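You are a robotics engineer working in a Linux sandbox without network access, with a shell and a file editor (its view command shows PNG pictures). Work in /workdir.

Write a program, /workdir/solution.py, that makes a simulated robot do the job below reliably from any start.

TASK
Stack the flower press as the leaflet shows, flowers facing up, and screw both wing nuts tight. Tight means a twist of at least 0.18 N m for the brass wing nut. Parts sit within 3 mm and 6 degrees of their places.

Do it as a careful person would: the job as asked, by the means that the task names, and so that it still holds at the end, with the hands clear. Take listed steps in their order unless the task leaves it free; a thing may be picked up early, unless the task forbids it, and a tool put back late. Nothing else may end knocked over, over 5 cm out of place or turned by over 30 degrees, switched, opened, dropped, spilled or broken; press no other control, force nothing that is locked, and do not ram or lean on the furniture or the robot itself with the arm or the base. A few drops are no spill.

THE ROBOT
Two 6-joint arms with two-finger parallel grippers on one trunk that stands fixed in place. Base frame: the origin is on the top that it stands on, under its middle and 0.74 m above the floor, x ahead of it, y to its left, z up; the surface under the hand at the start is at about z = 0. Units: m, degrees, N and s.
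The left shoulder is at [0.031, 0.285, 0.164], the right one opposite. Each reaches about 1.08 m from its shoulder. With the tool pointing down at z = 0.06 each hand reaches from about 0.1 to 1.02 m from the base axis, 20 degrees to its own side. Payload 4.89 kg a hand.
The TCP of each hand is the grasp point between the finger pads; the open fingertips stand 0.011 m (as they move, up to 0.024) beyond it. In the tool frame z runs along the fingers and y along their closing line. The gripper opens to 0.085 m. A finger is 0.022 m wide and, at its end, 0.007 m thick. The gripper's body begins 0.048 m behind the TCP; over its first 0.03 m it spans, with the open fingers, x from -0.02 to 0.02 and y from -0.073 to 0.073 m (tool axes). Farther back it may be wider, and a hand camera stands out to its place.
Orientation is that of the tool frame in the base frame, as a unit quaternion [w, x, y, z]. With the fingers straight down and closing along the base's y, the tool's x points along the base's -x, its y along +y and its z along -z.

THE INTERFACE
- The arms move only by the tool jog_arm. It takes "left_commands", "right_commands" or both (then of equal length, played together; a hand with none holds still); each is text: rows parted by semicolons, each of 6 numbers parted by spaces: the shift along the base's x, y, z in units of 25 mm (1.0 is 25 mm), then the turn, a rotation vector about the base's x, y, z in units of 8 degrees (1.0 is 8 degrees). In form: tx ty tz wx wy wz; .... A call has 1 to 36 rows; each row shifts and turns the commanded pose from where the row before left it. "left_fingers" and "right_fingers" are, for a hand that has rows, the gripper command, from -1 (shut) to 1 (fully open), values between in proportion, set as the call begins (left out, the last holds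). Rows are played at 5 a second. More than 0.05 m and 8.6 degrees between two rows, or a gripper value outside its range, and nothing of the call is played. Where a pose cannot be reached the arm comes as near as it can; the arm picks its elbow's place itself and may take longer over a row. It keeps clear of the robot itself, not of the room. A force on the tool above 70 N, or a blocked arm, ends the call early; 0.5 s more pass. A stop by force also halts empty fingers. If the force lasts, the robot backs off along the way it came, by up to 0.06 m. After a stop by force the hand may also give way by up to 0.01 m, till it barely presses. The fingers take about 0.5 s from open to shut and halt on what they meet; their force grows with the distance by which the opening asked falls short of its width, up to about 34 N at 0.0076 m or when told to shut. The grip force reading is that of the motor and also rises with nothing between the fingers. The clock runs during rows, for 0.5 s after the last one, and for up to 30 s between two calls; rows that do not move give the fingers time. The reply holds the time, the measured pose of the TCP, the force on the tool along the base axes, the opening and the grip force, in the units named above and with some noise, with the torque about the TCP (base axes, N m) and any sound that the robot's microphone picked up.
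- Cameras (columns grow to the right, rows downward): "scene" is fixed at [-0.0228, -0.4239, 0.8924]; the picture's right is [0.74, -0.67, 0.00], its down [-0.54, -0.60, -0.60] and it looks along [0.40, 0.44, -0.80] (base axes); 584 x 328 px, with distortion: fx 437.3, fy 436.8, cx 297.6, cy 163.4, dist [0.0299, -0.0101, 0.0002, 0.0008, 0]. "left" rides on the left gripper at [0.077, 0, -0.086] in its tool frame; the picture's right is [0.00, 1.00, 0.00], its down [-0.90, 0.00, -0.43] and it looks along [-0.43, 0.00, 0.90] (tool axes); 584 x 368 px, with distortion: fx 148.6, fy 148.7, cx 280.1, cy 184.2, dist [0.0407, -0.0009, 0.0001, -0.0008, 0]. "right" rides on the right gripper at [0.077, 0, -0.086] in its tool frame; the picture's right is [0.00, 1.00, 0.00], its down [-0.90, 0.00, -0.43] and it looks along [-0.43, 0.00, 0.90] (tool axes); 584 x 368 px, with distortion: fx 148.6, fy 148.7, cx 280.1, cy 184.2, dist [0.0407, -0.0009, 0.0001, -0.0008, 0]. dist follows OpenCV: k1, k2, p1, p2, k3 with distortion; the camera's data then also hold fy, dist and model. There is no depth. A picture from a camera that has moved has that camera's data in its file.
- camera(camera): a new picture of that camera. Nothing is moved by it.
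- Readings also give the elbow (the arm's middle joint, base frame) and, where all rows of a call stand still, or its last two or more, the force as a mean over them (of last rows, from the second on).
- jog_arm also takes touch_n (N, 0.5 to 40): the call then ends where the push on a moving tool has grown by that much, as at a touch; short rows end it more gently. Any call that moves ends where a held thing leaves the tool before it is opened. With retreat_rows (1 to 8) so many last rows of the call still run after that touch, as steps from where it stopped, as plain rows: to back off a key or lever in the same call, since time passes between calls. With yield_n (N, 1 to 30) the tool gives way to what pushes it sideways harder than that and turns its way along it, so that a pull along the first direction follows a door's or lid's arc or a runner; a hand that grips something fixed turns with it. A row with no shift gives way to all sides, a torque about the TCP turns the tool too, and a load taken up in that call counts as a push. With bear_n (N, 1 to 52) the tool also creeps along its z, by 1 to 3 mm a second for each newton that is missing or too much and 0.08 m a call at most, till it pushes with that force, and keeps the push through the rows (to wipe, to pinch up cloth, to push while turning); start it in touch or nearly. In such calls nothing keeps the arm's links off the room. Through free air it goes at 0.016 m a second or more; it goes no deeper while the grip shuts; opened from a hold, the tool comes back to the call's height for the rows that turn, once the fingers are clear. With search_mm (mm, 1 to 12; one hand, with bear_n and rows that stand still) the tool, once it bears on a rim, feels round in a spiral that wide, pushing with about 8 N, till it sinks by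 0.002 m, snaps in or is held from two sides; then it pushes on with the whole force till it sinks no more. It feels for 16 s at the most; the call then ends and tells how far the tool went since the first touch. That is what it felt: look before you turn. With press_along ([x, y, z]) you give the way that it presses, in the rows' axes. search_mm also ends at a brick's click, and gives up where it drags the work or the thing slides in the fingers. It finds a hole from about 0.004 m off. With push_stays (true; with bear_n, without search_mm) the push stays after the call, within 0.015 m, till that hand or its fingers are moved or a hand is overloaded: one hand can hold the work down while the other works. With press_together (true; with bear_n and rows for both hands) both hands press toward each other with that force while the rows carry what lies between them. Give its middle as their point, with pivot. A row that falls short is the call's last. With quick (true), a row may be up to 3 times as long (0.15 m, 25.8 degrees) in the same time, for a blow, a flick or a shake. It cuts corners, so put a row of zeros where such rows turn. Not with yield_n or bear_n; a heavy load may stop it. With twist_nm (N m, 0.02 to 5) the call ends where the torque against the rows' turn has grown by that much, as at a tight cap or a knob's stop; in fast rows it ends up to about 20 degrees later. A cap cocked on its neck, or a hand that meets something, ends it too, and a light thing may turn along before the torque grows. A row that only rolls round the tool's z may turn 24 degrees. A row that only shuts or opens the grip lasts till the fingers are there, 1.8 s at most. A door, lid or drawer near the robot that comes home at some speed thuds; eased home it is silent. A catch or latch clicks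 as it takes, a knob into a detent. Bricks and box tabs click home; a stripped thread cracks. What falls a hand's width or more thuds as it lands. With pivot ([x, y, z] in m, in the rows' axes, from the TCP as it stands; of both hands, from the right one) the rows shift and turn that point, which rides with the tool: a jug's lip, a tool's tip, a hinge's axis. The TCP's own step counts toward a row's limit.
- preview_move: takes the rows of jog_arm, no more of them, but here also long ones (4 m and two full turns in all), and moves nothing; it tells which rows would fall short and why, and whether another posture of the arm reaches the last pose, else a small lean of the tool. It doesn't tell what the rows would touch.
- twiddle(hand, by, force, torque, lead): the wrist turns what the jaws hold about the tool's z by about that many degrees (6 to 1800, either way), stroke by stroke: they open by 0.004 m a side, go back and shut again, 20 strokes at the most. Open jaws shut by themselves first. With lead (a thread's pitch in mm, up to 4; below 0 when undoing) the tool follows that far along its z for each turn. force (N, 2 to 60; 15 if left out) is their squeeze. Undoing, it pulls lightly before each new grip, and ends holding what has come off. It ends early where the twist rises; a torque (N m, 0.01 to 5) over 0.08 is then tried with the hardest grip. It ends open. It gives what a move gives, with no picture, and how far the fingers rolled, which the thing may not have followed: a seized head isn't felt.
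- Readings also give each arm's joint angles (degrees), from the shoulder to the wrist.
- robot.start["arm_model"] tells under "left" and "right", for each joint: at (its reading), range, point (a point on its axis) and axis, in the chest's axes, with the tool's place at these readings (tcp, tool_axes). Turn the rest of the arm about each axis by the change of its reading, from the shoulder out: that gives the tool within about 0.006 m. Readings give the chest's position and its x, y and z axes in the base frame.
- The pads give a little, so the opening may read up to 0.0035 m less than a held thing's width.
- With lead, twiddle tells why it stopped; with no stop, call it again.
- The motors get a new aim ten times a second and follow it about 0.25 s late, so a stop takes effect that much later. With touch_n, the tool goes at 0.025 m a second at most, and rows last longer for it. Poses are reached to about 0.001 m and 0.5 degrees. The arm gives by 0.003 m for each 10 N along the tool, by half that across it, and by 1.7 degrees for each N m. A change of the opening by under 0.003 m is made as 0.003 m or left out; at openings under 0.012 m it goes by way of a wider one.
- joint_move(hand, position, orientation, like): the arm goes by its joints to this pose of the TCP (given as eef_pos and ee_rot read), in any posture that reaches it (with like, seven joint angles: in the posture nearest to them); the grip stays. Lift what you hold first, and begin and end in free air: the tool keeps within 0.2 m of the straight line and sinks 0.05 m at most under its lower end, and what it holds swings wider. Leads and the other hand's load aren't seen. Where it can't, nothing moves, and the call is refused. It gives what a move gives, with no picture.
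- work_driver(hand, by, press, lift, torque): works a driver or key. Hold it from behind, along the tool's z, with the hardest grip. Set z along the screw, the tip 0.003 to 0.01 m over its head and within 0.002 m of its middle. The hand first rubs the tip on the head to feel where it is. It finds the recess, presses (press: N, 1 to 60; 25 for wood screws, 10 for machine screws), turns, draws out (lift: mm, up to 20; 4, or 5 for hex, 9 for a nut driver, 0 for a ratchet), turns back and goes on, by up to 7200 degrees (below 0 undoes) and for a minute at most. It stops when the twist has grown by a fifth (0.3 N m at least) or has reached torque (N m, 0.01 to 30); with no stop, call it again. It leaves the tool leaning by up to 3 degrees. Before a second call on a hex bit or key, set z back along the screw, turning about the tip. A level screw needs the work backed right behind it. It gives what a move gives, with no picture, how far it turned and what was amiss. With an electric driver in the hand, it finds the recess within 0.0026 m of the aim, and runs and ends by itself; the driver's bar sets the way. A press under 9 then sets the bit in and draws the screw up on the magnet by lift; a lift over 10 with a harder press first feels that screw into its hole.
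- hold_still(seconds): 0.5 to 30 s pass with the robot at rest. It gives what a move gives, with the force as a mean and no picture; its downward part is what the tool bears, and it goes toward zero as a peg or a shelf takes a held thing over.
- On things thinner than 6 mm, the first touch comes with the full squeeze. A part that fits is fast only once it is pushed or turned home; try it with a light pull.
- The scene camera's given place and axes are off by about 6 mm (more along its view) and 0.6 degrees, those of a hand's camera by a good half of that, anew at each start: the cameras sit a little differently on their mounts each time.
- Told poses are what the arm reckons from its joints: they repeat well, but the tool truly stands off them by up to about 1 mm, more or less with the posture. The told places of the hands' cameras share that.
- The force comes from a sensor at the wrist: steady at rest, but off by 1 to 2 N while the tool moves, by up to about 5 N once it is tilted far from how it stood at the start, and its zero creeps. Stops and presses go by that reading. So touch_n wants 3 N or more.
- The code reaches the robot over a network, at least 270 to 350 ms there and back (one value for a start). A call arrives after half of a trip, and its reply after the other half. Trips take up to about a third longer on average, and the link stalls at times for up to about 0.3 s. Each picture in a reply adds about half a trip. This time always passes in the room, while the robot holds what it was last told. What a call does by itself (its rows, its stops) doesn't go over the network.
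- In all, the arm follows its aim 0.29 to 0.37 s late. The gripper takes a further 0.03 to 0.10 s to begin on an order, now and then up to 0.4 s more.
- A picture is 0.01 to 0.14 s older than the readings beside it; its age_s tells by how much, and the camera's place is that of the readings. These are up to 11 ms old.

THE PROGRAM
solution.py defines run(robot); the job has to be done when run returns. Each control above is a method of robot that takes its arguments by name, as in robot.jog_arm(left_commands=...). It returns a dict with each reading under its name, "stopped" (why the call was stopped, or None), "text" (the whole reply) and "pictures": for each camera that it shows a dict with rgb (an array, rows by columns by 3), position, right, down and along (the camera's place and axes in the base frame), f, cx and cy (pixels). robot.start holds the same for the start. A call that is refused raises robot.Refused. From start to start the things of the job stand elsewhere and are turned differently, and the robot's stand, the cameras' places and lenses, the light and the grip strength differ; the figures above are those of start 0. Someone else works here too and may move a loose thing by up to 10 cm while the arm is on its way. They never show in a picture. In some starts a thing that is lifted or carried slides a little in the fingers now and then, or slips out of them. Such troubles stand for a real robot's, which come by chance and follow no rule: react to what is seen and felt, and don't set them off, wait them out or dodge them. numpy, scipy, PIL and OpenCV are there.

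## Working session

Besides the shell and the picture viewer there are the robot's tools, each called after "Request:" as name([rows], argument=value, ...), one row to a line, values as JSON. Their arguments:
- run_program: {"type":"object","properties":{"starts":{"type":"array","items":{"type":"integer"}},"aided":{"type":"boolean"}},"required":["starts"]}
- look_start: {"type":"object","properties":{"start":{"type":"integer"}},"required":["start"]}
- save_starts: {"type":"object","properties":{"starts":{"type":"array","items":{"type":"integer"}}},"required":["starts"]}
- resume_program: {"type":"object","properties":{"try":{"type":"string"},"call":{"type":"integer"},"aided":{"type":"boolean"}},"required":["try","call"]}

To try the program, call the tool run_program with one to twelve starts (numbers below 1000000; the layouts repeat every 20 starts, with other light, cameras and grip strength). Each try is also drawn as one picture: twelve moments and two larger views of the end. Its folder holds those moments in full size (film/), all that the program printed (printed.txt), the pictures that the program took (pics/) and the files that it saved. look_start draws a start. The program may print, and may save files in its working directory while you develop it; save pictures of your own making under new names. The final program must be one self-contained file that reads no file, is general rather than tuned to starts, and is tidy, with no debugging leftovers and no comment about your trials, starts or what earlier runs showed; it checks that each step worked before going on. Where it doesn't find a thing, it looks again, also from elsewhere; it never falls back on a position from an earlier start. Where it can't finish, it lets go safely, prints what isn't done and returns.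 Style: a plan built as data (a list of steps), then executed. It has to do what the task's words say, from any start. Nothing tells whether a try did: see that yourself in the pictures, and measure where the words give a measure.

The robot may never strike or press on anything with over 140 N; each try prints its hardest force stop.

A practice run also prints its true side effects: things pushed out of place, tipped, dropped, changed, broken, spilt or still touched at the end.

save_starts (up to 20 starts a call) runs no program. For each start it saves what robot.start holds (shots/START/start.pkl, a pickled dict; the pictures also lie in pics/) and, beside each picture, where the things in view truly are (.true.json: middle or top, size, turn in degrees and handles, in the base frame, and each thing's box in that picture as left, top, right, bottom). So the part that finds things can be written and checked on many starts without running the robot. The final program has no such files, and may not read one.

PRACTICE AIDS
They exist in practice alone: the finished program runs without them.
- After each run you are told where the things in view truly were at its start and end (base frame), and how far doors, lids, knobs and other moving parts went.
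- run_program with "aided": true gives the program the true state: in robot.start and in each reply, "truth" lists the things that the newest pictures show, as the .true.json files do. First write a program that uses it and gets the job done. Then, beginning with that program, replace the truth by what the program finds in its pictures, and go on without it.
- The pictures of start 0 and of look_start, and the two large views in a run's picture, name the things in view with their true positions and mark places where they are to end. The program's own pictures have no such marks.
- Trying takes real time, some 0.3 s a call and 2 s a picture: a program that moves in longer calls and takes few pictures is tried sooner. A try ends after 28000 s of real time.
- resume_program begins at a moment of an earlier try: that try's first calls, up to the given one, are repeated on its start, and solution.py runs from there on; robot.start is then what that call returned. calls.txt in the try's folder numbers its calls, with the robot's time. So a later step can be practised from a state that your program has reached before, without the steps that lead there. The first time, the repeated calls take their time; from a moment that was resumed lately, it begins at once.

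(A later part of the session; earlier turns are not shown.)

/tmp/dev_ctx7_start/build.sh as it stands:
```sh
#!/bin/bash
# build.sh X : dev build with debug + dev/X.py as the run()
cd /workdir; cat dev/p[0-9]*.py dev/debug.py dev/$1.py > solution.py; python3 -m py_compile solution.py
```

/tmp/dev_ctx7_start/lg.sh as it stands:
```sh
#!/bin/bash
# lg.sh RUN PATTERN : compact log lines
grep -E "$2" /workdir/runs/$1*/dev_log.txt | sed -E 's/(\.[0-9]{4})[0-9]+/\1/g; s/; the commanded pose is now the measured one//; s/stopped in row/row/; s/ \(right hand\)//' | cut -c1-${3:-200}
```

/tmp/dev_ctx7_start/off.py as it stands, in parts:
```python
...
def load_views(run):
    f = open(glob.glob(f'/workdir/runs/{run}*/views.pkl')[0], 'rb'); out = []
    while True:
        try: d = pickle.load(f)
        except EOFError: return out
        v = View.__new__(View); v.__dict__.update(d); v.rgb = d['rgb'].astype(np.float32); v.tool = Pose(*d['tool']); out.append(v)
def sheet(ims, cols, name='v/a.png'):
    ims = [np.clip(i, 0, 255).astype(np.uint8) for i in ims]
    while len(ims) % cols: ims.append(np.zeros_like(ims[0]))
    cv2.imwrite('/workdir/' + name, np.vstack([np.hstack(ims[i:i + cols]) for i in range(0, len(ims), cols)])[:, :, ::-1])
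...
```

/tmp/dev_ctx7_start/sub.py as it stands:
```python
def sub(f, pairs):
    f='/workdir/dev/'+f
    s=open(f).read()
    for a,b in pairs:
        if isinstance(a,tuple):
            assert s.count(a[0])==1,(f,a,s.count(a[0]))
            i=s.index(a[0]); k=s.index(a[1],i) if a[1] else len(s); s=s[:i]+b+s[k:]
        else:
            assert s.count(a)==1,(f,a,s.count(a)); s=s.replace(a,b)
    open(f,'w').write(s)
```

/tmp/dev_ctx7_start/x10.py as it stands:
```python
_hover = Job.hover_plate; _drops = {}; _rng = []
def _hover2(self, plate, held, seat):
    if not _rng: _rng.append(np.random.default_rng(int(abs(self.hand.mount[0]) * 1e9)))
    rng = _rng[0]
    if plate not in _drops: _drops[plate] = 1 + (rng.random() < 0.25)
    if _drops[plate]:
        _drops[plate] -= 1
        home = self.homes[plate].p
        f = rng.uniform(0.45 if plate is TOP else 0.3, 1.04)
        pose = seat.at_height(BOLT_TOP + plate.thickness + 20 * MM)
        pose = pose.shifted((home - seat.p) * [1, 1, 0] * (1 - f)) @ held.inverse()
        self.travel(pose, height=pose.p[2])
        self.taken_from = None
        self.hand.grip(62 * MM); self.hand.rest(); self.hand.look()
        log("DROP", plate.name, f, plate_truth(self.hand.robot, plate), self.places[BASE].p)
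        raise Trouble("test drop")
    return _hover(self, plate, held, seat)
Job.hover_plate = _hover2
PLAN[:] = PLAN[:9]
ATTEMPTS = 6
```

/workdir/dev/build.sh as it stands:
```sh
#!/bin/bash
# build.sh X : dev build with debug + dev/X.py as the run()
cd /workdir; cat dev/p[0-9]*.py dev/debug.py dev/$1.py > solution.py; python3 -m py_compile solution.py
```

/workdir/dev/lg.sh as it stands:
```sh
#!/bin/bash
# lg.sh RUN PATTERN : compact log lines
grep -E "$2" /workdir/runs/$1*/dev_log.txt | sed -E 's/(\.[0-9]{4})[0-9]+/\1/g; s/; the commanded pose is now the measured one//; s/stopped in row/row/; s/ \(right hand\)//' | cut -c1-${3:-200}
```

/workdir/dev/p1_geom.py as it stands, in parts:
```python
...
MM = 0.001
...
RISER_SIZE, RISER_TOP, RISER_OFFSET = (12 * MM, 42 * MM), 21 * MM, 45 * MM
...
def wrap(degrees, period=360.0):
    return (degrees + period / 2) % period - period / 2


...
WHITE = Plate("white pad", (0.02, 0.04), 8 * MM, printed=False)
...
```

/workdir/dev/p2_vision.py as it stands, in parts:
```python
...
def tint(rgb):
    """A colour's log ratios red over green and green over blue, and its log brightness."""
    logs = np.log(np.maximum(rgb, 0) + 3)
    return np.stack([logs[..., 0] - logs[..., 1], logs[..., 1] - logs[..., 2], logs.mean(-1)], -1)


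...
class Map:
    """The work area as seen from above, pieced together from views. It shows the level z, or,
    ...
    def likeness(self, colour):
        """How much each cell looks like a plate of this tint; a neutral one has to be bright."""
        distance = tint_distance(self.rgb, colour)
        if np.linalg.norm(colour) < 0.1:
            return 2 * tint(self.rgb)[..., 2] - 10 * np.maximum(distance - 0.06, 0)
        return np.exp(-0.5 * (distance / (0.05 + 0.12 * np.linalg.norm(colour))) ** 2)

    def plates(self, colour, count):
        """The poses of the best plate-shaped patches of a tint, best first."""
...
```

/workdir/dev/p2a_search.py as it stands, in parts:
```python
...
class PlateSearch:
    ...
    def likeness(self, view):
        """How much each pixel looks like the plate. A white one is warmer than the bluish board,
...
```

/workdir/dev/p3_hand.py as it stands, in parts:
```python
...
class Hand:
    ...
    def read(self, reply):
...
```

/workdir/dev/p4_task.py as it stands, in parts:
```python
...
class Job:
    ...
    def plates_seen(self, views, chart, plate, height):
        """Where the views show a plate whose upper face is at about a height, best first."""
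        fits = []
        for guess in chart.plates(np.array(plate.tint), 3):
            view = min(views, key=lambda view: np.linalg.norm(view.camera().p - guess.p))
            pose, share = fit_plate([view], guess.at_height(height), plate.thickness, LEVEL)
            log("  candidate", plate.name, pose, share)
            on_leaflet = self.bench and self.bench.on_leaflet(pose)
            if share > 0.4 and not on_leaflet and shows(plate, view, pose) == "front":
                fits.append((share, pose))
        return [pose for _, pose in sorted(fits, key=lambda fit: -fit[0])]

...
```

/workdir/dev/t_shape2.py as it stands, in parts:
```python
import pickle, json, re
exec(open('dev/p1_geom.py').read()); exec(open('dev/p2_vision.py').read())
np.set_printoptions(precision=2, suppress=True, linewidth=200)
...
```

```bash
cd /workdir; dev/lg.sh 019_start92 'candidate|STEP|face' | head -50; cat > /tmp/a.py <<'E'
exec(open('/workdir/dev/off.py').read())
V=load_views('019_start92')[:3]
for v in V: v.mount=np.zeros(6)
c=Map(V,RISER_TOP+8*MM); L=c.likeness(np.array(WHITE.tint))
print([ (p.p,p.yaw) for p in c.plates(np.array(WHITE.tint),3)])
l=np.clip((L-np.percentile(L,99)+3)/3,0,1)*255
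im=np.hstack([c.rgb,np.dstack([l]*3)])
sheet([cv2.resize(im,(1168,int(1168*im.shape[0]/im.shape[1])))],1,'v/b.png'); sheet([V[1].rgb,V[2].rgb],2)
a=cv2.imread('v/a.png');b=cv2.imread('v/b.png');cv2.imwrite('v/a.png',np.vstack([a,b]))
E
python3 /tmp/a.py
```

```text
#0 STEP make room 0
#3 STEP find the parts 6.8
#13   candidate base P([0.3175 0.0348 0.0236] yaw 90.0 tilt 0.0) 0.8941
#13    face base [174.65 145.45 110.49] False
#13   candidate base P([0.4224 0.0350 0.0297] yaw 90.1 tilt 0.0) 1
#13    face base [125.57 98.54 70.61] True
#13   candidate base P([0.5803 -0.0502 0.0255] yaw 89.7 tilt 0.0) 0.7647
#13    face base [150.12 117.77 81.78] True
#13   candidate yellow pad P([0.2728 -0.1949 0.0254] yaw 90.0 tilt 0.0) 1
#13    face yellow pad [214.81 197.46 107.61] True
#13   candidate pink pad P([0.3571 0.2650 0.0258] yaw 90.1 tilt 0.0) 1
#13    face pink pad [150.75 108.22 124.47] True
#13   candidate blue pad P([0.3579 -0.1951 0.0255] yaw 90.0 tilt 0.0) 1
#13    face blue pad [135.21 163.74 206.80] True
#13   candidate white pad P([0.5060 0.0004 0.0303] yaw 139.4 tilt 0.0) 0.359
#13   candidate white pad P([0.5102 0.1147 0.0530] yaw 119.9 tilt 0.0) 0.3023
#13   candidate white pad P([0.3552 -0.0752 0.0330] yaw 58.4 tilt 0.0) 0.2439
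#22   candidate base P([0.3185 0.0350 0.0206] yaw 90.0 tilt 0.0) 0.8846
#22    face base [160.07 130.59 95.20] False
#22   candidate base P([0.4193 0.0346 0.0293] yaw 93.5 tilt 0.0) 0.75
#22    face base [183.74 147.95 103.50] True
#22   candidate base P([0.3655 -0.0231 0.0249] yaw 171.5 tilt 0.0) 0.2941
#22   candidate yellow pad P([0.2757 -0.1922 0.0251] yaw 90.0 tilt 0.0) 1
#22    face yellow pad [230.86 210.80 118.38] True
#22   candidate pink pad P([0.3531 0.2645 0.0264] yaw 90.1 tilt 0.0) 1
#22    face pink pad [136.76 98.25 112.37] True
#22   candidate blue pad P([0.3605 -0.1923 0.0262] yaw 89.9 tilt 0.0) 1
#22    face blue pad [153.41 186.05 233.87] True
#22   candidate white pad P([0.3520 -0.0423 0.0229] yaw 55.8 tilt 0.0) 0.2885
#22   candidate white pad P([0.2684 0.2645 0.0264] yaw 90.0 tilt 0.0) 1
#22    face white pad [155.85 156.88 155.45] False
#22   candidate white pad P([0.5135 0.1350 0.0283] yaw 55.5 tilt 0.0) 0.4615
#22   candidate wooden top P([0.3185 0.0350 0.0205] yaw 90.0 tilt 0.0) 0.8654
#22    face wooden top [160.07 130.56 95.18] False
#22   candidate wooden top P([0.4222 0.0349 0.0306] yaw 90.2 tilt 0.0) 1
#22    face wooden top [182.06 147.81 107.18] True
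#22   candidate wooden top P([0.3772 -0.0266 0.0073] yaw 171.4 tilt 0.0) 0.3382
#22 STEP calibrate the hand's camera 37.1
#44 STEP measure the bolts and the leaflet 80.3
#57 STEP stack the yellow pad 114.8
#64    face yellow pad [156.41 137.79 73.35] True
#82 STEP stack the yellow pad 156.5
#92    face yellow pad [211.17 189.74 101.12] True
#110 STEP stack the yellow pad 203.9
#120    face yellow pad [197.04 153.14 106.37] False
#150 STEP stack the yellow pad 285.2
#160    face yellow pad [180.87 140.93 97.71] False
#190 STEP stack the yellow pad 371.1
#200    face yellow pad [180.47 140.38 97.38] False
#230 STEP stack the yellow pad 457.2
[(array([0.5 , 0.01, 0.03]), 135.0), (array([0.53, 0.12, 0.03]), 115.0), (array([ 0.35, -0.08,  0.03]), 55.00000000000001)]
```

View /workdir/v/a.png

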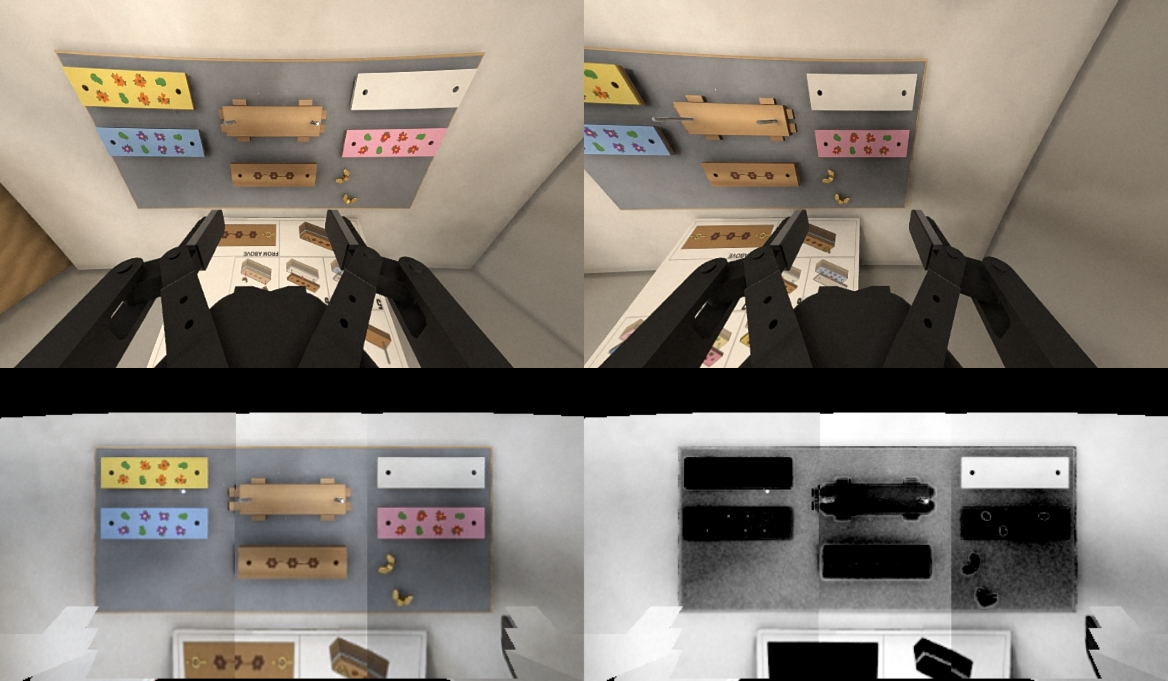

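```bash
cd /workdir; cat > /tmp/e.py <<'E'
exec(open('/workdir/dev/sub.py').read())
sub('p2_vision.py',[
('''        if np.linalg.norm(colour) < 0.1:
            return 2 * tint(self.rgb)[..., 2] - 10 * np.maximum(distance - 0.06, 0)
''','''        if colour == WHITE.tint:
            whiteness = 2 * tint(self.rgb)[..., 2] - 10 * np.maximum(distance - 0.06, 0)
            return np.maximum(whiteness, np.percentile(whiteness[self.seen], 30))
'''),
("a neutral one has to be bright","a white one has to be bright")])
sub('p4_task.py',[("chart.plates(np.array(plate.tint), 3)","chart.plates(plate.tint, 4)")])
E
python3 /tmp/e.py; cat > /tmp/a.py <<'E'
exec(open('/workdir/dev/off.py').read())
import os
for run in sorted(os.listdir('/workdir/runs')):
    if run[:3] not in ('014','016','019'): continue
    V=load_views(run); V=V[:3]
    for v in V: v.mount=np.zeros(6)
    c=Map(V,RISER_TOP+8*MM); P=c.plates(WHITE.tint,4)
    k=[i for i,p in enumerate(P) if p.p[0]<0.29 and p.p[1]>0.19 and abs(wrap(p.yaw-90,180))<10]
    print(run[-2:],k,len(P),end=' | ')
E
python3 /tmp/a.py
```

```text
40 [0] 4 | 41 [0] 4 | 42 [0] 4 | 43 [0] 4 | 46 [0] 4 | 48 [0] 4 | 50 [0] 4 | 51 [0] 4 | 53 [0] 4 | 55 [0] 4 | 57 [0] 4 | 58 [0] 4 | 41 [0] 4 | 42 [0] 4 | 46 [0] 4 | 48 [0] 4 | 50 [0] 4 | 55 [0] 4 | 61 [0] 4 | 62 [0] 4 | 65 [0] 4 | 66 [0] 4 | 68 [0] 4 | 72 [0] 4 | 80 [0] 4 | 81 [0] 4 | 82 [0] 4 | 83 [0] 4 | 84 [0] 4 | 85 [0] 4 | 86 [0] 4 | 87 [0] 4 | 89 [0] 4 | 90 [0] 4 | 91 [0] 4 | 92 [0] 4 | 
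```

```bash
cd /workdir; dev/build.sh full; cat dev/x10.py >> solution.py; python3 -m py_compile solution.py
```

```text
(no output)
```

Request:
run_program(starts=[100,101,102,103,104,105,106,107,108,109,110,111], aided=true)

```text
start 100: the program ran to its end; ended at 2311 s after 1218 calls; force stops 0; side effects: none; picture: runs/020_start100/film.png
truly, at the start (base frame, m): yellow blotter pad middle [0.22, -0.19, 0.025], turned -90.0 degrees; pink blotter pad middle [0.305, 0.27, 0.025], turned -90.0 degrees; blue blotter pad middle [0.305, -0.19, 0.025], turned -90.0 degrees; white cover pad middle [0.22, 0.27, 0.025], turned -90.0 degrees; flower press top middle [0.37, 0.04, 0.027], turned -90.0 degrees; brass wing nut middle [0.412, 0.2, 0.019], turned -132.0 degrees; brass wing nut middle [0.446, 0.119, 0.019], turned 101.0 degrees; flower press leaflet middle [0.595, 0.026, 0.133], turned -92.0 degrees; grey project board middle [0.32, 0.04, 0.011], turned -90.0 degrees; flower press base middle [0.265, 0.04, 0.045], turned -90.0 degrees
truly, at the end (base frame, m): yellow blotter pad middle [0.264, 0.04, 0.031], turned -90.0 degrees; pink blotter pad middle [0.264, 0.039, 0.039], turned -90.0 degrees; blue blotter pad middle [0.264, 0.041, 0.047], turned 90.0 degrees; white cover pad middle [0.265, 0.041, 0.055], turned -91.0 degrees; flower press top middle [0.266, 0.04, 0.065], turned -91.0 degrees; brass wing nut middle [0.264, -0.032, 0.08], turned 19.0 degrees; brass wing nut middle [0.302, 0.118, 0.025], turned 140.0 degrees; flower press base middle [0.265, 0.04, 0.045], turned -91.0 degrees; grey project board middle [0.32, 0.04, 0.011], turned -90.0 degrees; flower press leaflet middle [0.595, 0.026, 0.133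], turned -92.0 degrees
stack the pink pad: test drop
stack the blue pad: test drop
stack the wooden top: test drop
screw the first wing nut tight: test drop
screw the first wing nut tight: the part slipped out of the fingers
screw the first wing nut tight: the part slipped out of the fingers
nut 1: 0.28 N m after 6.1 turns
screw the second wing nut tight: the part slipped out of the fingers
screw the second wing nut tight: no loose wing nut is in sight
screw the second wing nut tight: no loose wing nut is in sight
screw the second wing nut tight: no loose wing nut is in sight
screw the second wing nut tight: no loose wing nut is in sight
screw the second wing nut tight: no loose wing nut is in sight
screw the second wing nut tight: no loose wing nut is in sight
screw the second wing nut tight: no loose wing nut is in sight
Not done: screw the second wing nut tight; check the second wing nut; check the first wing nut; take the hand away

start 101: the program ran to its end; ended at 1636 s after 875 calls; force stops 0; side effects: none; picture: runs/020_start101/film.png
truly, at the start (base frame, m): yellow blotter pad middle [0.22, -0.14, 0.025], turned -90.0 degrees; pink blotter pad middle [0.305, 0.32, 0.025], turned -90.0 degrees; blue blotter pad middle [0.305, -0.14, 0.025], turned -90.0 degrees; white cover pad middle [0.22, 0.32, 0.025], turned -90.0 degrees; flower press top middle [0.37, 0.09, 0.027], turned -90.0 degrees; brass wing nut middle [0.46, 0.146, 0.019], turned 72.0 degrees; brass wing nut middle [0.483, 0.031, 0.01], turned -129.0 degrees; flower press leaflet middle [0.601, 0.09, 0.133], turned -90.0 degrees; grey project board middle [0.32, 0.09, 0.011], turned -90.0 degrees; flower press base middle [0.265, 0.09, 0.045], turned -90.0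 degrees
truly, at the end (base frame, m): yellow blotter pad middle [0.265, 0.089, 0.031], turned -91.0 degrees; pink blotter pad middle [0.266, 0.09, 0.039], turned -91.0 degrees; blue blotter pad middle [0.265, 0.09, 0.047], turned -91.0 degrees; white cover pad middle [0.264, 0.09, 0.055], turned -91.0 degrees; flower press top middle [0.266, 0.089, 0.065], turned -91.0 degrees; brass wing nut middle [0.264, 0.018, 0.08], turned -16.0 degrees; brass wing nut middle [0.266, 0.162, 0.08], turned -179.0 degrees; flower press base middle [0.265, 0.09, 0.045], turned -91.0 degrees; grey project board middle [0.32, 0.09, 0.011], turned -90.0 degrees; flower press leaflet middle [0.601, 0.09, 0.133], turned -90.0 degrees
stack the yellow pad: test drop
stack the blue pad: test drop
stack the white pad: test drop
stack the wooden top: test drop
screw the first wing nut tight: test drop
nut 1: 0.29 N m after 6.2 turns
nut 2: 0.30 N m after 6.1 turns
nut 2: 0.31 N m after 6.2 turns
nut 1: 0.31 N m after 6.2 turns
Done.

start 102: the program ran to its end; ended at 1743 s after 904 calls; force stops 0; side effects: none; picture: runs/020_start102/film.png
truly, at the start (base frame, m): yellow blotter pad middle [0.27, -0.24, 0.025], turned -90.0 degrees; pink blotter pad middle [0.355, 0.22, 0.025], turned -90.0 degrees; blue blotter pad middle [0.355, -0.24, 0.025], turned -90.0 degrees; white cover pad middle [0.27, 0.22, 0.025], turned -90.0 degrees; flower press top middle [0.42, -0.01, 0.027], turned -90.0 degrees; brass wing nut middle [0.543, -0.132, 0.007], turned -97.0 degrees; brass wing nut middle [0.498, -0.101, 0.019], turned 108.0 degrees; flower press leaflet middle [0.651, -0.01, 0.133], turned -90.0 degrees; grey project board middle [0.37, -0.01,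 0.011], turned -90.0 degrees; flower press base middle [0.315, -0.01, 0.045], turned -90.0 degrees
truly, at the end (base frame, m): yellow blotter pad middle [0.313, -0.009, 0.031], turned -90.0 degrees; pink blotter pad middle [0.313, -0.008, 0.039], turned -91.0 degrees; blue blotter pad middle [0.313, -0.009, 0.047], turned 89.0 degrees; white cover pad middle [0.314, -0.007, 0.055], turned -91.0 degrees; flower press top middle [0.313, -0.007, 0.065], turned -91.0 degrees; brass wing nut middle [0.315, 0.063, 0.08], turned 170.0 degrees; brass wing nut middle [0.314, -0.081, 0.08], turned 152.0 degrees; flower press base middle [0.314, -0.009, 0.045], turned -91.0 degrees; grey project board middle [0.369, -0.009, 0.011], turned -90.0 degrees; flower press leaflet middle [0.651, -0.01, 0.133], turned -90.0 degrees
stack the pink pad: test drop
stack the blue pad: test drop
stack the white pad: the part slipped out of the fingers
nut 1: 0.39 N m after 6.1 turns
screw the second wing nut tight: the jaws did not close on the part as expected
screw the second wing nut tight: test drop
screw the second wing nut tight: the part slipped out of the fingers
nut 2: 0.29 N m after 6.1 turns
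nut 2: 0.28 N m after 6.2 turns
nut 1: 0.34 N m after 6.2 turns
Done.

start 103: the program ran to its end; ended at 2253 s after 1197 calls; force stops 0; side effects: none; picture: runs/020_start103/film.png
truly, at the start (base frame, m): yellow blotter pad middle [0.22, -0.14, 0.025], turned -90.0 degrees; pink blotter pad middle [0.305, 0.32, 0.025], turned -90.0 degrees; blue blotter pad middle [0.305, -0.14, 0.025], turned -90.0 degrees; white cover pad middle [0.22, 0.32, 0.025], turned -90.0 degrees; flower press top middle [0.37, 0.09, 0.027], turned -90.0 degrees; brass wing nut middle [0.415, 0.213, 0.019], turned 130.0 degrees; brass wing nut middle [0.436, -0.039, 0.019], turned 1.0 degrees; flower press leaflet middle [0.582, 0.041, 0.133], turned -90.0 degrees; grey project board middle [0.32, 0.09, 0.011], turned -90.0 degrees; flower press base middle [0.265, 0.09, 0.045], turned -90.0 degrees
truly, at the end (base frame, m): yellow blotter pad middle [0.265, 0.089, 0.031], turned -91.0 degrees; pink blotter pad middle [0.265, 0.089, 0.039], turned 89.0 degrees; blue blotter pad middle [0.265, 0.089, 0.047], turned 90.0 degrees; white cover pad middle [0.264, 0.089, 0.055], turned -90.0 degrees; flower press top middle [0.266, 0.089, 0.065], turned -90.0 degrees; brass wing nut middle [0.264, 0.018, 0.08], turned -18.0 degrees; brass wing nut middle [0.266, 0.162, 0.08], turned 3.0 degrees; flower press base middle [0.265, 0.09, 0.045], turned -91.0 degrees; grey project board middle [0.32, 0.09, 0.011], turned -90.0 degrees; flower press leaflet middle [0.582, 0.041, 0.133], turned -90.0 degrees
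stack the yellow pad: test drop
stack the yellow pad: the part slipped out of the fingers
stack the yellow pad: the fingers met something on their way down
stack the yellow pad: the fingers met something on their way down
stack the yellow pad: the fingers met something on their way down
stack the yellow pad: the fingers met something on their way down
stack the yellow pad: the yellow pad cannot be taken squarely
stack the pink pad: test drop
stack the blue pad: test drop
stack the wooden top: test drop
screw the first wing nut tight: test drop
nut 1: 0.30 N m after 6.1 turns
screw the second wing nut tight: test drop
nut 2: 0.28 N m after 6.1 turns
nut 2: 0.33 N m after 6.2 turns
nut 1: 0.32 N m after 6.2 turns
Done.

start 104: the program ran to its end; ended at 2955 s after 1483 calls; force stops 0; side effects: none; picture: runs/020_start104/film.png
truly, at the start (base frame, m): yellow blotter pad middle [0.22, -0.14, 0.025], turned -90.0 degrees; pink blotter pad middle [0.305, 0.32, 0.025], turned -90.0 degrees; blue blotter pad middle [0.305, -0.14, 0.025], turned -90.0 degrees; white cover pad middle [0.22, 0.32, 0.025], turned -90.0 degrees; flower press top middle [0.37, 0.09, 0.027], turned -90.0 degrees; brass wing nut middle [0.378, 0.311, 0.019], turned 64.0 degrees; brass wing nut middle [0.439, -0.046, 0.019], turned -86.0 degrees; flower press leaflet middle [0.593, 0.145, 0.133], turned -93.0 degrees; grey project board middle [0.32, 0.09, 0.011], turned -90.0 degrees; flower press base middle [0.265, 0.09, 0.045], turned -90.0 degrees
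truly, at the end (base frame, m): yellow blotter pad middle [0.264, 0.09, 0.031], turned 89.0 degrees; pink blotter pad middle [0.264, 0.09, 0.039], turned -91.0 degrees; blue blotter pad middle [0.264, 0.089, 0.047], turned -90.0 degrees; white cover pad middle [0.264, 0.09, 0.055], turned -91.0 degrees; flower press top middle [0.265, 0.09, 0.065], turned -90.0 degrees; brass wing nut middle [0.264, 0.018, 0.08], turned -8.0 degrees; brass wing nut middle [0.3, 0.021, 0.021], turned -122.0 degrees; flower press base middle [0.265, 0.09, 0.045], turned -91.0 degrees; grey project board middle [0.32, 0.09, 0.011], turned -90.0 degrees; flower press leaflet middle [0.593, 0.145, 0.133], turned -93.0 degrees
stack the yellow pad: test drop
stack the yellow pad: the part slipped out of the fingers
stack the pink pad: test drop
stack the white pad: test drop
stack the wooden top: test drop
screw the first wing nut tight: test drop
screw the first wing nut tight: the part slipped out of the fingers
screw the first wing nut tight: the part slipped out of the fingers
screw the first wing nut tight: the part slipped out of the fingers
nut 1: 0.30 N m after 6.1 turns
screw the second wing nut tight: test drop
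screw the second wing nut tight: no loose wing nut is in sight
screw the second wing nut tight: no loose wing nut is in sight
screw the second wing nut tight: no loose wing nut is in sight
screw the second wing nut tight: no loose wing nut is in sight
screw the second wing nut tight: no loose wing nut is in sight
screw the second wing nut tight: no loose wing nut is in sight
screw the second wing nut tight: no loose wing nut is in sight
Not done: screw the second wing nut tight; check the second wing nut; check the first wing nut; take the hand away

start 105: the program ran to its end; ended at 2166 s after 1124 calls; force stops 0; side effects: none; picture: runs/020_start105/film.png
truly, at the start (base frame, m): yellow blotter pad middle [0.22, -0.14, 0.025], turned -90.0 degrees; pink blotter pad middle [0.305, 0.32, 0.025], turned -90.0 degrees; blue blotter pad middle [0.305, -0.14, 0.025], turned -90.0 degrees; white cover pad middle [0.22, 0.32, 0.025], turned -90.0 degrees; flower press top middle [0.37, 0.09, 0.027], turned -90.0 degrees; brass wing nut middle [0.442, 0.279, 0.019], turned 165.0 degrees; brass wing nut middle [0.457, 0.162, 0.019], turned 39.0 degrees; flower press leaflet middle [0.603, 0.094, 0.133], turned -90.0 degrees; grey project board middle [0.32, 0.09, 0.011], turned -90.0 degrees; flower press base middle [0.265, 0.09, 0.045], turned -90.0 degrees
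truly, at the end (base frame, m): yellow blotter pad middle [0.265, 0.092, 0.031], turned -91.0 degrees; pink blotter pad middle [0.266, 0.092, 0.039], turned -91.0 degrees; blue blotter pad middle [0.265, 0.09, 0.047], turned -92.0 degrees; white cover pad middle [0.264, 0.091, 0.055], turned -91.0 degrees; flower press top middle [0.266, 0.091, 0.065], turned -91.0 degrees; brass wing nut middle [0.264, 0.018, 0.08], turned -8.0 degrees; brass wing nut middle [0.266, 0.162, 0.08], turned 174.0 degrees; flower press base middle [0.265, 0.09, 0.045], turned -91.0 degrees; grey project board middle [0.32, 0.09, 0.011], turned -90.0 degrees; flower press leaflet middle [0.603, 0.094, 0.133], turned -90.0 degrees
stack the yellow pad: test drop
stack the blue pad: test drop
stack the blue pad: the part slipped out of the fingers
stack the blue pad: the part slipped out of the fingers
stack the blue pad: the part slipped out of the fingers
stack the white pad: test drop
stack the wooden top: test drop
screw the first wing nut tight: test drop
nut 1: 0.33 N m after 6.2 turns
screw the second wing nut tight: test drop
nut 2: 0.32 N m after 6.2 turns
nut 2: 0.40 N m after 6.2 turns
nut 1: 0.32 N m after 6.3 turns
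Done.

start 106: the program ran to its end; ended at 1988 s after 1061 calls; force stops 0; side effects: none; picture: runs/020_start106/film.png
truly, at the start (base frame, m): yellow blotter pad middle [0.22, -0.14, 0.025], turned -90.0 degrees; pink blotter pad middle [0.305, 0.32, 0.025], turned -90.0 degrees; blue blotter pad middle [0.305, -0.14, 0.025], turned -90.0 degrees; white cover pad middle [0.22, 0.32, 0.025], turned -90.0 degrees; flower press top middle [0.37, 0.09, 0.027], turned -90.0 degrees; brass wing nut middle [0.411, -0.047, 0.019], turned -76.0 degrees; brass wing nut middle [0.481, -0.094, 0.009], turned 15.0 degrees; flower press leaflet middle [0.601, 0.09, 0.133], turned -90.0 degrees; grey project board middle [0.32, 0.09, 0.011], turned -90.0 degrees; flower press base middle [0.265, 0.09, 0.045], turned -90.0 degrees
truly, at the end (base frame, m): yellow blotter pad middle [0.265, 0.089, 0.031], turned 90.0 degrees; pink blotter pad middle [0.266, 0.089, 0.039], turned 89.0 degrees; blue blotter pad middle [0.266, 0.091, 0.047], turned -91.0 degrees; white cover pad middle [0.267, 0.089, 0.055], turned -91.0 degrees; flower press top middle [0.267, 0.089, 0.065], turned -91.0 degrees; brass wing nut middle [0.264, 0.018, 0.08], turned -10.0 degrees; brass wing nut middle [0.266, 0.162, 0.08], turned -6.0 degrees; flower press base middle [0.265, 0.09, 0.045], turned -91.0 degrees; grey project board middle [0.32, 0.09, 0.011], turned -90.0 degrees; flower press leaflet middle [0.602, 0.09, 0.133], turned -90.0 degrees
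stack the yellow pad: test drop
stack the yellow pad: the part slipped out of the fingers
stack the pink pad: the part slipped out of the fingers
stack the blue pad: test drop
stack the white pad: test drop
nut 1: 0.29 N m after 6.1 turns
screw the second wing nut tight: the part slipped out of the fingers
screw the second wing nut tight: the nut is no longer where it was
nut 2: 0.28 N m after 6.1 turns
nut 2: 0.28 N m after 6.2 turns
nut 1: 0.29 N m after 6.2 turns
Done.

start 107: the program ran to its end; ended at 1680 s after 875 calls; force stops 0; side effects: none; picture: runs/020_start107/film.png
truly, at the start (base frame, m): yellow blotter pad middle [0.22, -0.14, 0.025], turned -90.0 degrees; pink blotter pad middle [0.305, 0.32, 0.025], turned -90.0 degrees; blue blotter pad middle [0.305, -0.14, 0.025], turned -90.0 degrees; white cover pad middle [0.22, 0.32, 0.025], turned -90.0 degrees; flower press top middle [0.37, 0.09, 0.027], turned -90.0 degrees; brass wing nut middle [0.43, 0.082, 0.019], turned -38.0 degrees; brass wing nut middle [0.369, -0.107, 0.019], turned 43.0 degrees; flower press leaflet middle [0.594, 0.104, 0.133], turned -92.0 degrees; grey project board middle [0.32, 0.09, 0.011], turned -90.0 degrees; flower press base middle [0.265, 0.09, 0.045], turned -90.0 degrees
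truly, at the end (base frame, m): yellow blotter pad middle [0.265, 0.09, 0.031], turned -91.0 degrees; pink blotter pad middle [0.264, 0.09, 0.039], turned -91.0 degrees; blue blotter pad middle [0.265, 0.089, 0.047], turned 90.0 degrees; white cover pad middle [0.265, 0.089, 0.055], turned -90.0 degrees; flower press top middle [0.264, 0.088, 0.065], turned -91.0 degrees; brass wing nut middle [0.266, 0.162, 0.08], turned 154.0 degrees; brass wing nut middle [0.264, 0.018, 0.08], turned -17.0 degrees; flower press base middle [0.265, 0.09, 0.045], turned -91.0 degrees; grey project board middle [0.32, 0.09, 0.011], turned -90.0 degrees; flower press leaflet middle [0.594, 0.104, 0.133], turned -92.0 degrees
stack the pink pad: test drop
stack the blue pad: test drop
stack the wooden top: test drop
screw the first wing nut tight: test drop
nut 1: 0.28 N m after 6.1 turns
screw the second wing nut tight: the part slipped out of the fingers
nut 2: 0.28 N m after 6.2 turns
nut 2: 0.34 N m after 6.2 turns
nut 1: 0.34 N m after 6.2 turns
Done.

start 108: the program ran to its end; ended at 1826 s after 1008 calls; force stops 0; side effects: none; picture: runs/020_start108/film.png
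truly, at the start (base frame, m): yellow blotter pad middle [0.22, -0.14, 0.025], turned -90.0 degrees; pink blotter pad middle [0.305, 0.32, 0.025], turned -90.0 degrees; blue blotter pad middle [0.305, -0.14, 0.025], turned -90.0 degrees; white cover pad middle [0.22, 0.32, 0.025], turned -90.0 degrees; flower press top middle [0.37, 0.09, 0.027], turned -90.0 degrees; brass wing nut middle [0.481, 0.254, 0.012], turned 139.0 degrees; brass wing nut middle [0.369, -0.046, 0.019], turned -115.0 degrees; flower press leaflet middle [0.601, 0.09, 0.133], turned -90.0 degrees; grey project board middle [0.32, 0.09, 0.011], turned -90.0 degrees; flower press base middle [0.265, 0.09, 0.045], turned -90.0 degrees
truly, at the end (base frame, m): yellow blotter pad middle [0.264, 0.091, 0.031], turned -91.0 degrees; pink blotter pad middle [0.265, 0.091, 0.039], turned 89.0 degrees; blue blotter pad middle [0.265, 0.091, 0.047], turned 89.0 degrees; white cover pad middle [0.264, 0.09, 0.055], turned -91.0 degrees; flower press top middle [0.265, 0.091, 0.065], turned -91.0 degrees; brass wing nut middle [0.266, 0.162, 0.08], turned -175.0 degrees; brass wing nut middle [0.264, 0.018, 0.08], turned 168.0 degrees; flower press base middle [0.265, 0.09, 0.045], turned -91.0 degrees; grey project board middle [0.32, 0.09, 0.011], turned -90.0 degrees; flower press leaflet middle [0.601, 0.09, 0.133], turned -90.0 degrees
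stack the yellow pad: test drop
stack the pink pad: test drop
stack the blue pad: test drop
stack the wooden top: test drop
stack the wooden top: the wooden top does not lie flat on the stack
stack the wooden top: the wooden top does not lie flat on the stack
stack the wooden top: the wooden top does not lie flat on the stack
nut 1: 0.28 N m after 6.1 turns
nut 2: 0.30 N m after 6.2 turns
nut 2: 0.33 N m after 6.3 turns
nut 1: 0.33 N m after 6.2 turns
Done.

start 109: the program ran to its end; ended at 2194 s after 1168 calls; force stops 0; side effects: none; picture: runs/020_start109/film.png
truly, at the start (base frame, m): yellow blotter pad middle [0.22, -0.14, 0.025], turned -90.0 degrees; pink blotter pad middle [0.305, 0.32, 0.025], turned -90.0 degrees; blue blotter pad middle [0.305, -0.14, 0.025], turned -90.0 degrees; white cover pad middle [0.22, 0.32, 0.025], turned -90.0 degrees; flower press top middle [0.37, 0.09, 0.027], turned -90.0 degrees; brass wing nut middle [0.463, 0.27, 0.019], turned -114.0 degrees; brass wing nut middle [0.436, 0.019, 0.019], turned -59.0 degrees; flower press leaflet middle [0.601, 0.113, 0.133], turned -90.0 degrees; grey project board middle [0.32, 0.09, 0.011], turned -90.0 degrees; flower press base middle [0.265, 0.09, 0.045], turned -90.0 degrees
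truly, at the end (base frame, m): yellow blotter pad middle [0.264, 0.09, 0.031], turned -91.0 degrees; pink blotter pad middle [0.264, 0.091, 0.039], turned -91.0 degrees; blue blotter pad middle [0.266, 0.09, 0.047], turned -90.0 degrees; white cover pad middle [0.265, 0.091, 0.055], turned -91.0 degrees; flower press top middle [0.265, 0.09, 0.065], turned -91.0 degrees; brass wing nut middle [0.266, 0.162, 0.08], turned -178.0 degrees; brass wing nut middle [0.264, 0.018, 0.08], turned -11.0 degrees; flower press base middle [0.265, 0.09, 0.045], turned -91.0 degrees; grey project board middle [0.32, 0.09, 0.011], turned -90.0 degrees; flower press leaflet middle [0.601, 0.113, 0.133], turned -90.0 degrees
stack the pink pad: test drop
stack the blue pad: test drop
stack the white pad: test drop
stack the wooden top: test drop
stack the wooden top: the wooden top does not lie flat on the stack
screw the first wing nut tight: the hand cannot reach its aim
screw the first wing nut tight: the hand cannot reach its aim
screw the first wing nut tight: the hand cannot reach its aim
nut 1: 0.30 N m after 6.1 turns
screw the second wing nut tight: the hand cannot reach its aim
nut 2: 0.28 N m after 6.1 turns
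nut 2: 0.34 N m after 6.2 turns
nut 1: 0.34 N m after 6.2 turns
Done.

start 110: the program ran to its end; ended at 3963 s after 2066 calls; force stops 0; side effects: none; picture: runs/020_start110/film.png
truly, at the start (base frame, m): yellow blotter pad middle [0.27, -0.24, 0.025], turned -90.0 degrees; pink blotter pad middle [0.355, 0.22, 0.025], turned -90.0 degrees; blue blotter pad middle [0.355, -0.24, 0.025], turned -90.0 degrees; white cover pad middle [0.27, 0.22, 0.025], turned -90.0 degrees; flower press top middle [0.42, -0.01, 0.027], turned -90.0 degrees; brass wing nut middle [0.488, 0.048, 0.019], turned 22.0 degrees; brass wing nut middle [0.504, -0.192, 0.019], turned 11.0 degrees; flower press leaflet middle [0.651, -0.01, 0.133], turned -90.0 degrees; grey project board middle [0.37, -0.01, 0.011], turned -90.0 degrees; flower press base middle [0.315, -0.01, 0.045], turned -90.0 degrees
truly, at the end (base frame, m): yellow blotter pad middle [0.315, -0.008, 0.031], turned -90.0 degrees; pink blotter pad middle [0.315, -0.008, 0.039], turned -90.0 degrees; blue blotter pad middle [0.315, -0.008, 0.047], turned 90.0 degrees; white cover pad middle [0.315, -0.01, 0.055], turned 89.0 degrees; flower press top middle [0.315, -0.009, 0.065], turned -91.0 degrees; brass wing nut middle [0.314, -0.081, 0.08], turned -18.0 degrees; brass wing nut middle [0.43, 0.121, 0.021], turned 167.0 degrees; grey project board middle [0.37, -0.01, 0.011], turned -90.0 degrees; flower press base middle [0.315, -0.009, 0.045], turned -91.0 degrees; flower press leaflet middle [0.651, -0.01, 0.133], turned -90.0 degrees
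stack the yellow pad: test drop
stack the pink pad: test drop
stack the blue pad: test drop
stack the white pad: test drop
stack the wooden top: test drop
screw the first wing nut tight: test drop
nut 1: 0.29 N m after 6.1 turns
screw the second wing nut tight: test drop
screw the second wing nut tight: the nut does not go onto its bolt
screw the second wing nut tight: the nut does not go onto its bolt
screw the second wing nut tight: the nut does not go onto its bolt
screw the second wing nut tight: the nut does not go onto its bolt
screw the second wing nut tight: the nut does not go onto its bolt
screw the second wing nut tight: the nut does not go onto its bolt
screw the second wing nut tight: the nut does not go onto its bolt
Not done: screw the second wing nut tight; check the second wing nut; check the first wing nut; take the hand away

start 111: the program ran to its end; ended at 2105 s after 1122 calls; force stops 0; side effects: none; picture: runs/020_start111/film.png
truly, at the start (base frame, m): yellow blotter pad middle [0.22, -0.14, 0.025], turned -90.0 degrees; pink blotter pad middle [0.305, 0.32, 0.025], turned -90.0 degrees; blue blotter pad middle [0.305, -0.14, 0.025], turned -90.0 degrees; white cover pad middle [0.22, 0.32, 0.025], turned -90.0 degrees; flower press top middle [0.37, 0.09, 0.027], turned -90.0 degrees; brass wing nut middle [0.456, 0.006, 0.019], turned -92.0 degrees; brass wing nut middle [0.451, -0.07, 0.019], turned -141.0 degrees; flower press leaflet middle [0.601, 0.09, 0.133], turned -90.0 degrees; grey project board middle [0.32, 0.09, 0.011], turned -90.0 degrees; flower press base middle [0.265, 0.09, 0.045], turned -90.0 degrees
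truly, at the end (base frame, m): yellow blotter pad middle [0.265, 0.092, 0.031], turned -90.0 degrees; pink blotter pad middle [0.265, 0.091, 0.039], turned -90.0 degrees; blue blotter pad middle [0.265, 0.092, 0.047], turned -90.0 degrees; white cover pad middle [0.264, 0.092, 0.055], turned -90.0 degrees; flower press top middle [0.265, 0.09, 0.065], turned -91.0 degrees; brass wing nut middle [0.266, 0.162, 0.08], turned 177.0 degrees; brass wing nut middle [0.264, 0.018, 0.08], turned -9.0 degrees; flower press base middle [0.265, 0.09, 0.045], turned -91.0 degrees; grey project board middle [0.32, 0.09, 0.011], turned -90.0 degrees; flower press leaflet middle [0.601, 0.09, 0.133], turned -90.0 degrees
stack the yellow pad: test drop
stack the white pad: test drop
screw the first wing nut tight: test drop
screw the first wing nut tight: the nut does not go onto its bolt
screw the first wing nut tight: the nut does not go onto its bolt
screw the first wing nut tight: the nut is no longer where it was
nut 1: 0.29 N m after 6.1 turns
nut 2: 0.30 N m after 6.1 turns
nut 2: 0.34 N m after 6.2 turns
nut 1: 0.28 N m after 6.2 turns
Done.
```

```bash
cd /workdir; for s in 100 104; do echo "== $s"; dev/lg.sh 020_start$s 'DROP|brass|^#[0-9]+ nut|TROUBLE' 260 | tail -34 | head -16; done
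```

```text
== 100
#923 nut c [304.  117.8  20.5] axis head 123 tilt 104.2 roll 73.5 span 155 low 1.9 0.4386 (((0.264 -0.032 0.08) 19 0) ((0.302 0.118 0.025) 140 107))
#923 TROUBLE screw the second wing nut tight no loose wing nut is in sight
#942 nut None 0 (((0.264 -0.032 0.08) 19 0) ((0.302 0.118 0.025) 140 107))
#951 brass ([0.2660 -0.0280 0.0970] [0.3000 0.1180 0.0180] [0.5120 -0.1440 0.0482] [0.5180 0.0000 0.0474] [0.5200 -0.4270 0.0878] [0.5300 -0.3920 0.1028]) ([0.3000 0.1180 0.0180])
#960 nut c [303.6 117.3  20. ] axis head 131 tilt 106.9 roll 71.4 span 157 low 1.3 0.4488 (((0.264 -0.032 0.08) 19 0) ((0.302 0.118 0.025) 140 107))
#969 brass ([0.2610 -0.0280 0.0970] [0.3000 0.1180 0.0340] [0.5120 -0.1460 0.0479]) ([0.3000 0.1180 0.0340])
#978 nut c [303.1 118.   20.4] axis head 126 tilt 105.0 roll 73.8 span 148 low 1.8 0.4513 (((0.264 -0.032 0.08) 19 0) ((0.302 0.118 0.025) 140 107))
#987 brass ([0.2680 -0.0340 0.0970] [0.2990 0.1160 0.0340] [0.5120 -0.1440 0.0488] [0.5180 0.0000 0.0483] [0.5920 -0.0200 0.1946] [0.6040 0.0710 0.2094]) ([0.2990 0.1160 0.0340])
#996 nut c [303.4 117.8  19.7] axis head 128 tilt 106.0 roll 73.0 span 149 low 1.0 0.4731 (((0.264 -0.032 0.08) 19 0) ((0.302 0.118 0.025) 140 107))
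#996 TROUBLE screw the second wing nut tight no loose wing nut is in sight
#1015 nut None 0 (((0.264 -0.032 0.08) 19 0) ((0.302 0.118 0.025) 140 107))
#1024 brass ([0.2660 -0.0280 0.0970] [0.2980 0.1180 0.0340] [0.5120 -0.1460 0.0479] [0.5180 0.0020 0.0474] [0.5200 -0.4340 0.0868] [0.5280 -0.3960 0.0999]) ([0.2980 0.1180 0.0340])
#1033 nut c [304.  117.4  19.2] axis head 130 tilt 107.0 roll 71.1 span 157 low 0.5 0.4611 (((0.264 -0.032 0.08) 19 0) ((0.302 0.118 0.025) 140 107))
#1042 brass ([0.2600 -0.0280 0.0970] [0.3000 0.1160 0.0340] [0.5120 -0.1450 0.0476] [0.5140 0.0000 0.0409]) ([0.3000 0.1160 0.0340])
#1051 nut c [303.6 118.1  20.8] axis head 123 tilt 103.6 roll 74.7 span 151 low 2.2 0.4663 (((0.264 -0.032 0.08) 19 0) ((0.302 0.118 0.025) 140 107))
#1060 brass ([0.2680 -0.0320 0.0970] [0.3000 0.1160 0.0340] [0.5120 -0.1440 0.0489] [0.5180 0.0010 0.0489] [0.5920 -0.0220 0.1943] [0.6040 0.0720 0.2096]) ([0.3000 0.1160 0.0340])
== 104
#1188 nut c [301.1  21.   16.4] axis head 98 tilt 100.4 roll 71.1 span 40 low -1.7 0.436 (((0.264 0.018 0.08) -8 0) ((0.3 0.021 0.021) -122 164))
#1188 TROUBLE screw the second wing nut tight no loose wing nut is in sight
#1207 nut None 0 (((0.264 0.018 0.08) -8 0) ((0.3 0.021 0.021) -122 164))
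#1216 brass ([0.2660 0.0200 0.0970] [0.2980 0.0240 0.0340] [0.5160 -0.3820 0.0958] [0.5080 -0.0240 0.0471] [0.5160 0.1200 0.0476]) ([0.2980 0.0240 0.0340])
#1225 nut c [301.4  20.1  16.5] axis head 75 tilt 148.6 roll 30.8 span 63 low 0.6 0.4278 (((0.264 0.018 0.08) -8 0) ((0.3 0.021 0.021) -122 164))
#1234 brass ([0.2600 0.0180 0.0970] [0.2980 0.0240 0.0340] [0.5080 -0.0240 0.0466] [0.5140 0.1220 0.0449] [0.5340 -0.4440 0.1363]) ([0.2980 0.0240 0.0340])
#1243 nut c [301.7  20.2  17.3] axis head 14 tilt 173.8 roll -4.5 span -123 low 6.8 0.3998 (((0.264 0.018 0.08) -8 0) ((0.3 0.021 0.021) -122 164))
#1252 brass ([0.2680 0.0160 0.0970] [0.3000 0.0220 0.0340] [0.5100 -0.0260 0.0494] [0.5160 0.1230 0.0488] [0.5880 0.0880 0.1923]) ([0.3000 0.0220 0.0340])
#1261 nut c [301.8  20.7  14.6] axis head 74 tilt 148.4 roll 30.8 span 60 low -1.4 0.4357 (((0.264 0.018 0.08) -8 0) ((0.3 0.021 0.021) -122 164))
#1261 TROUBLE screw the second wing nut tight no loose wing nut is in sight
#1280 nut None 0 (((0.264 0.018 0.08) -8 0) ((0.3 0.021 0.021) -122 164))
#1289 brass ([0.2660 0.0200 0.0970] [0.2980 0.0220 0.0340] [0.5160 -0.3800 0.0973] [0.5080 -0.0260 0.0475] [0.5160 0.1200 0.0479]) ([0.2980 0.0220 0.0340])
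#1298 nut c [301.6  21.1  15.7] axis head 78 tilt 135.5 roll 43.4 span 62 low -1.8 0.4226 (((0.264 0.018 0.08) -8 0) ((0.3 0.021 0.021) -122 164))
#1307 brass ([0.2620 0.0180 0.0970] [0.2980 0.0240 0.0340] [0.5080 -0.0250 0.0468] [0.5140 0.1220 0.0454] [0.5320 -0.4460 0.1332]) ([0.2980 0.0240 0.0340])
#1316 nut c [301.4  20.3  16.5] axis head 77 tilt 145.2 roll 34.0 span 63 low 0.1 0.4067 (((0.264 0.018 0.08) -8 0) ((0.3 0.021 0.021) -122 164))
#1325 brass ([0.2680 0.0160 0.0970] [0.3000 0.0220 0.0340] [0.5100 -0.0260 0.0498] [0.5160 0.1220 0.0487] [0.5880 0.0860 0.1927]) ([0.3000 0.0220 0.0340])
```

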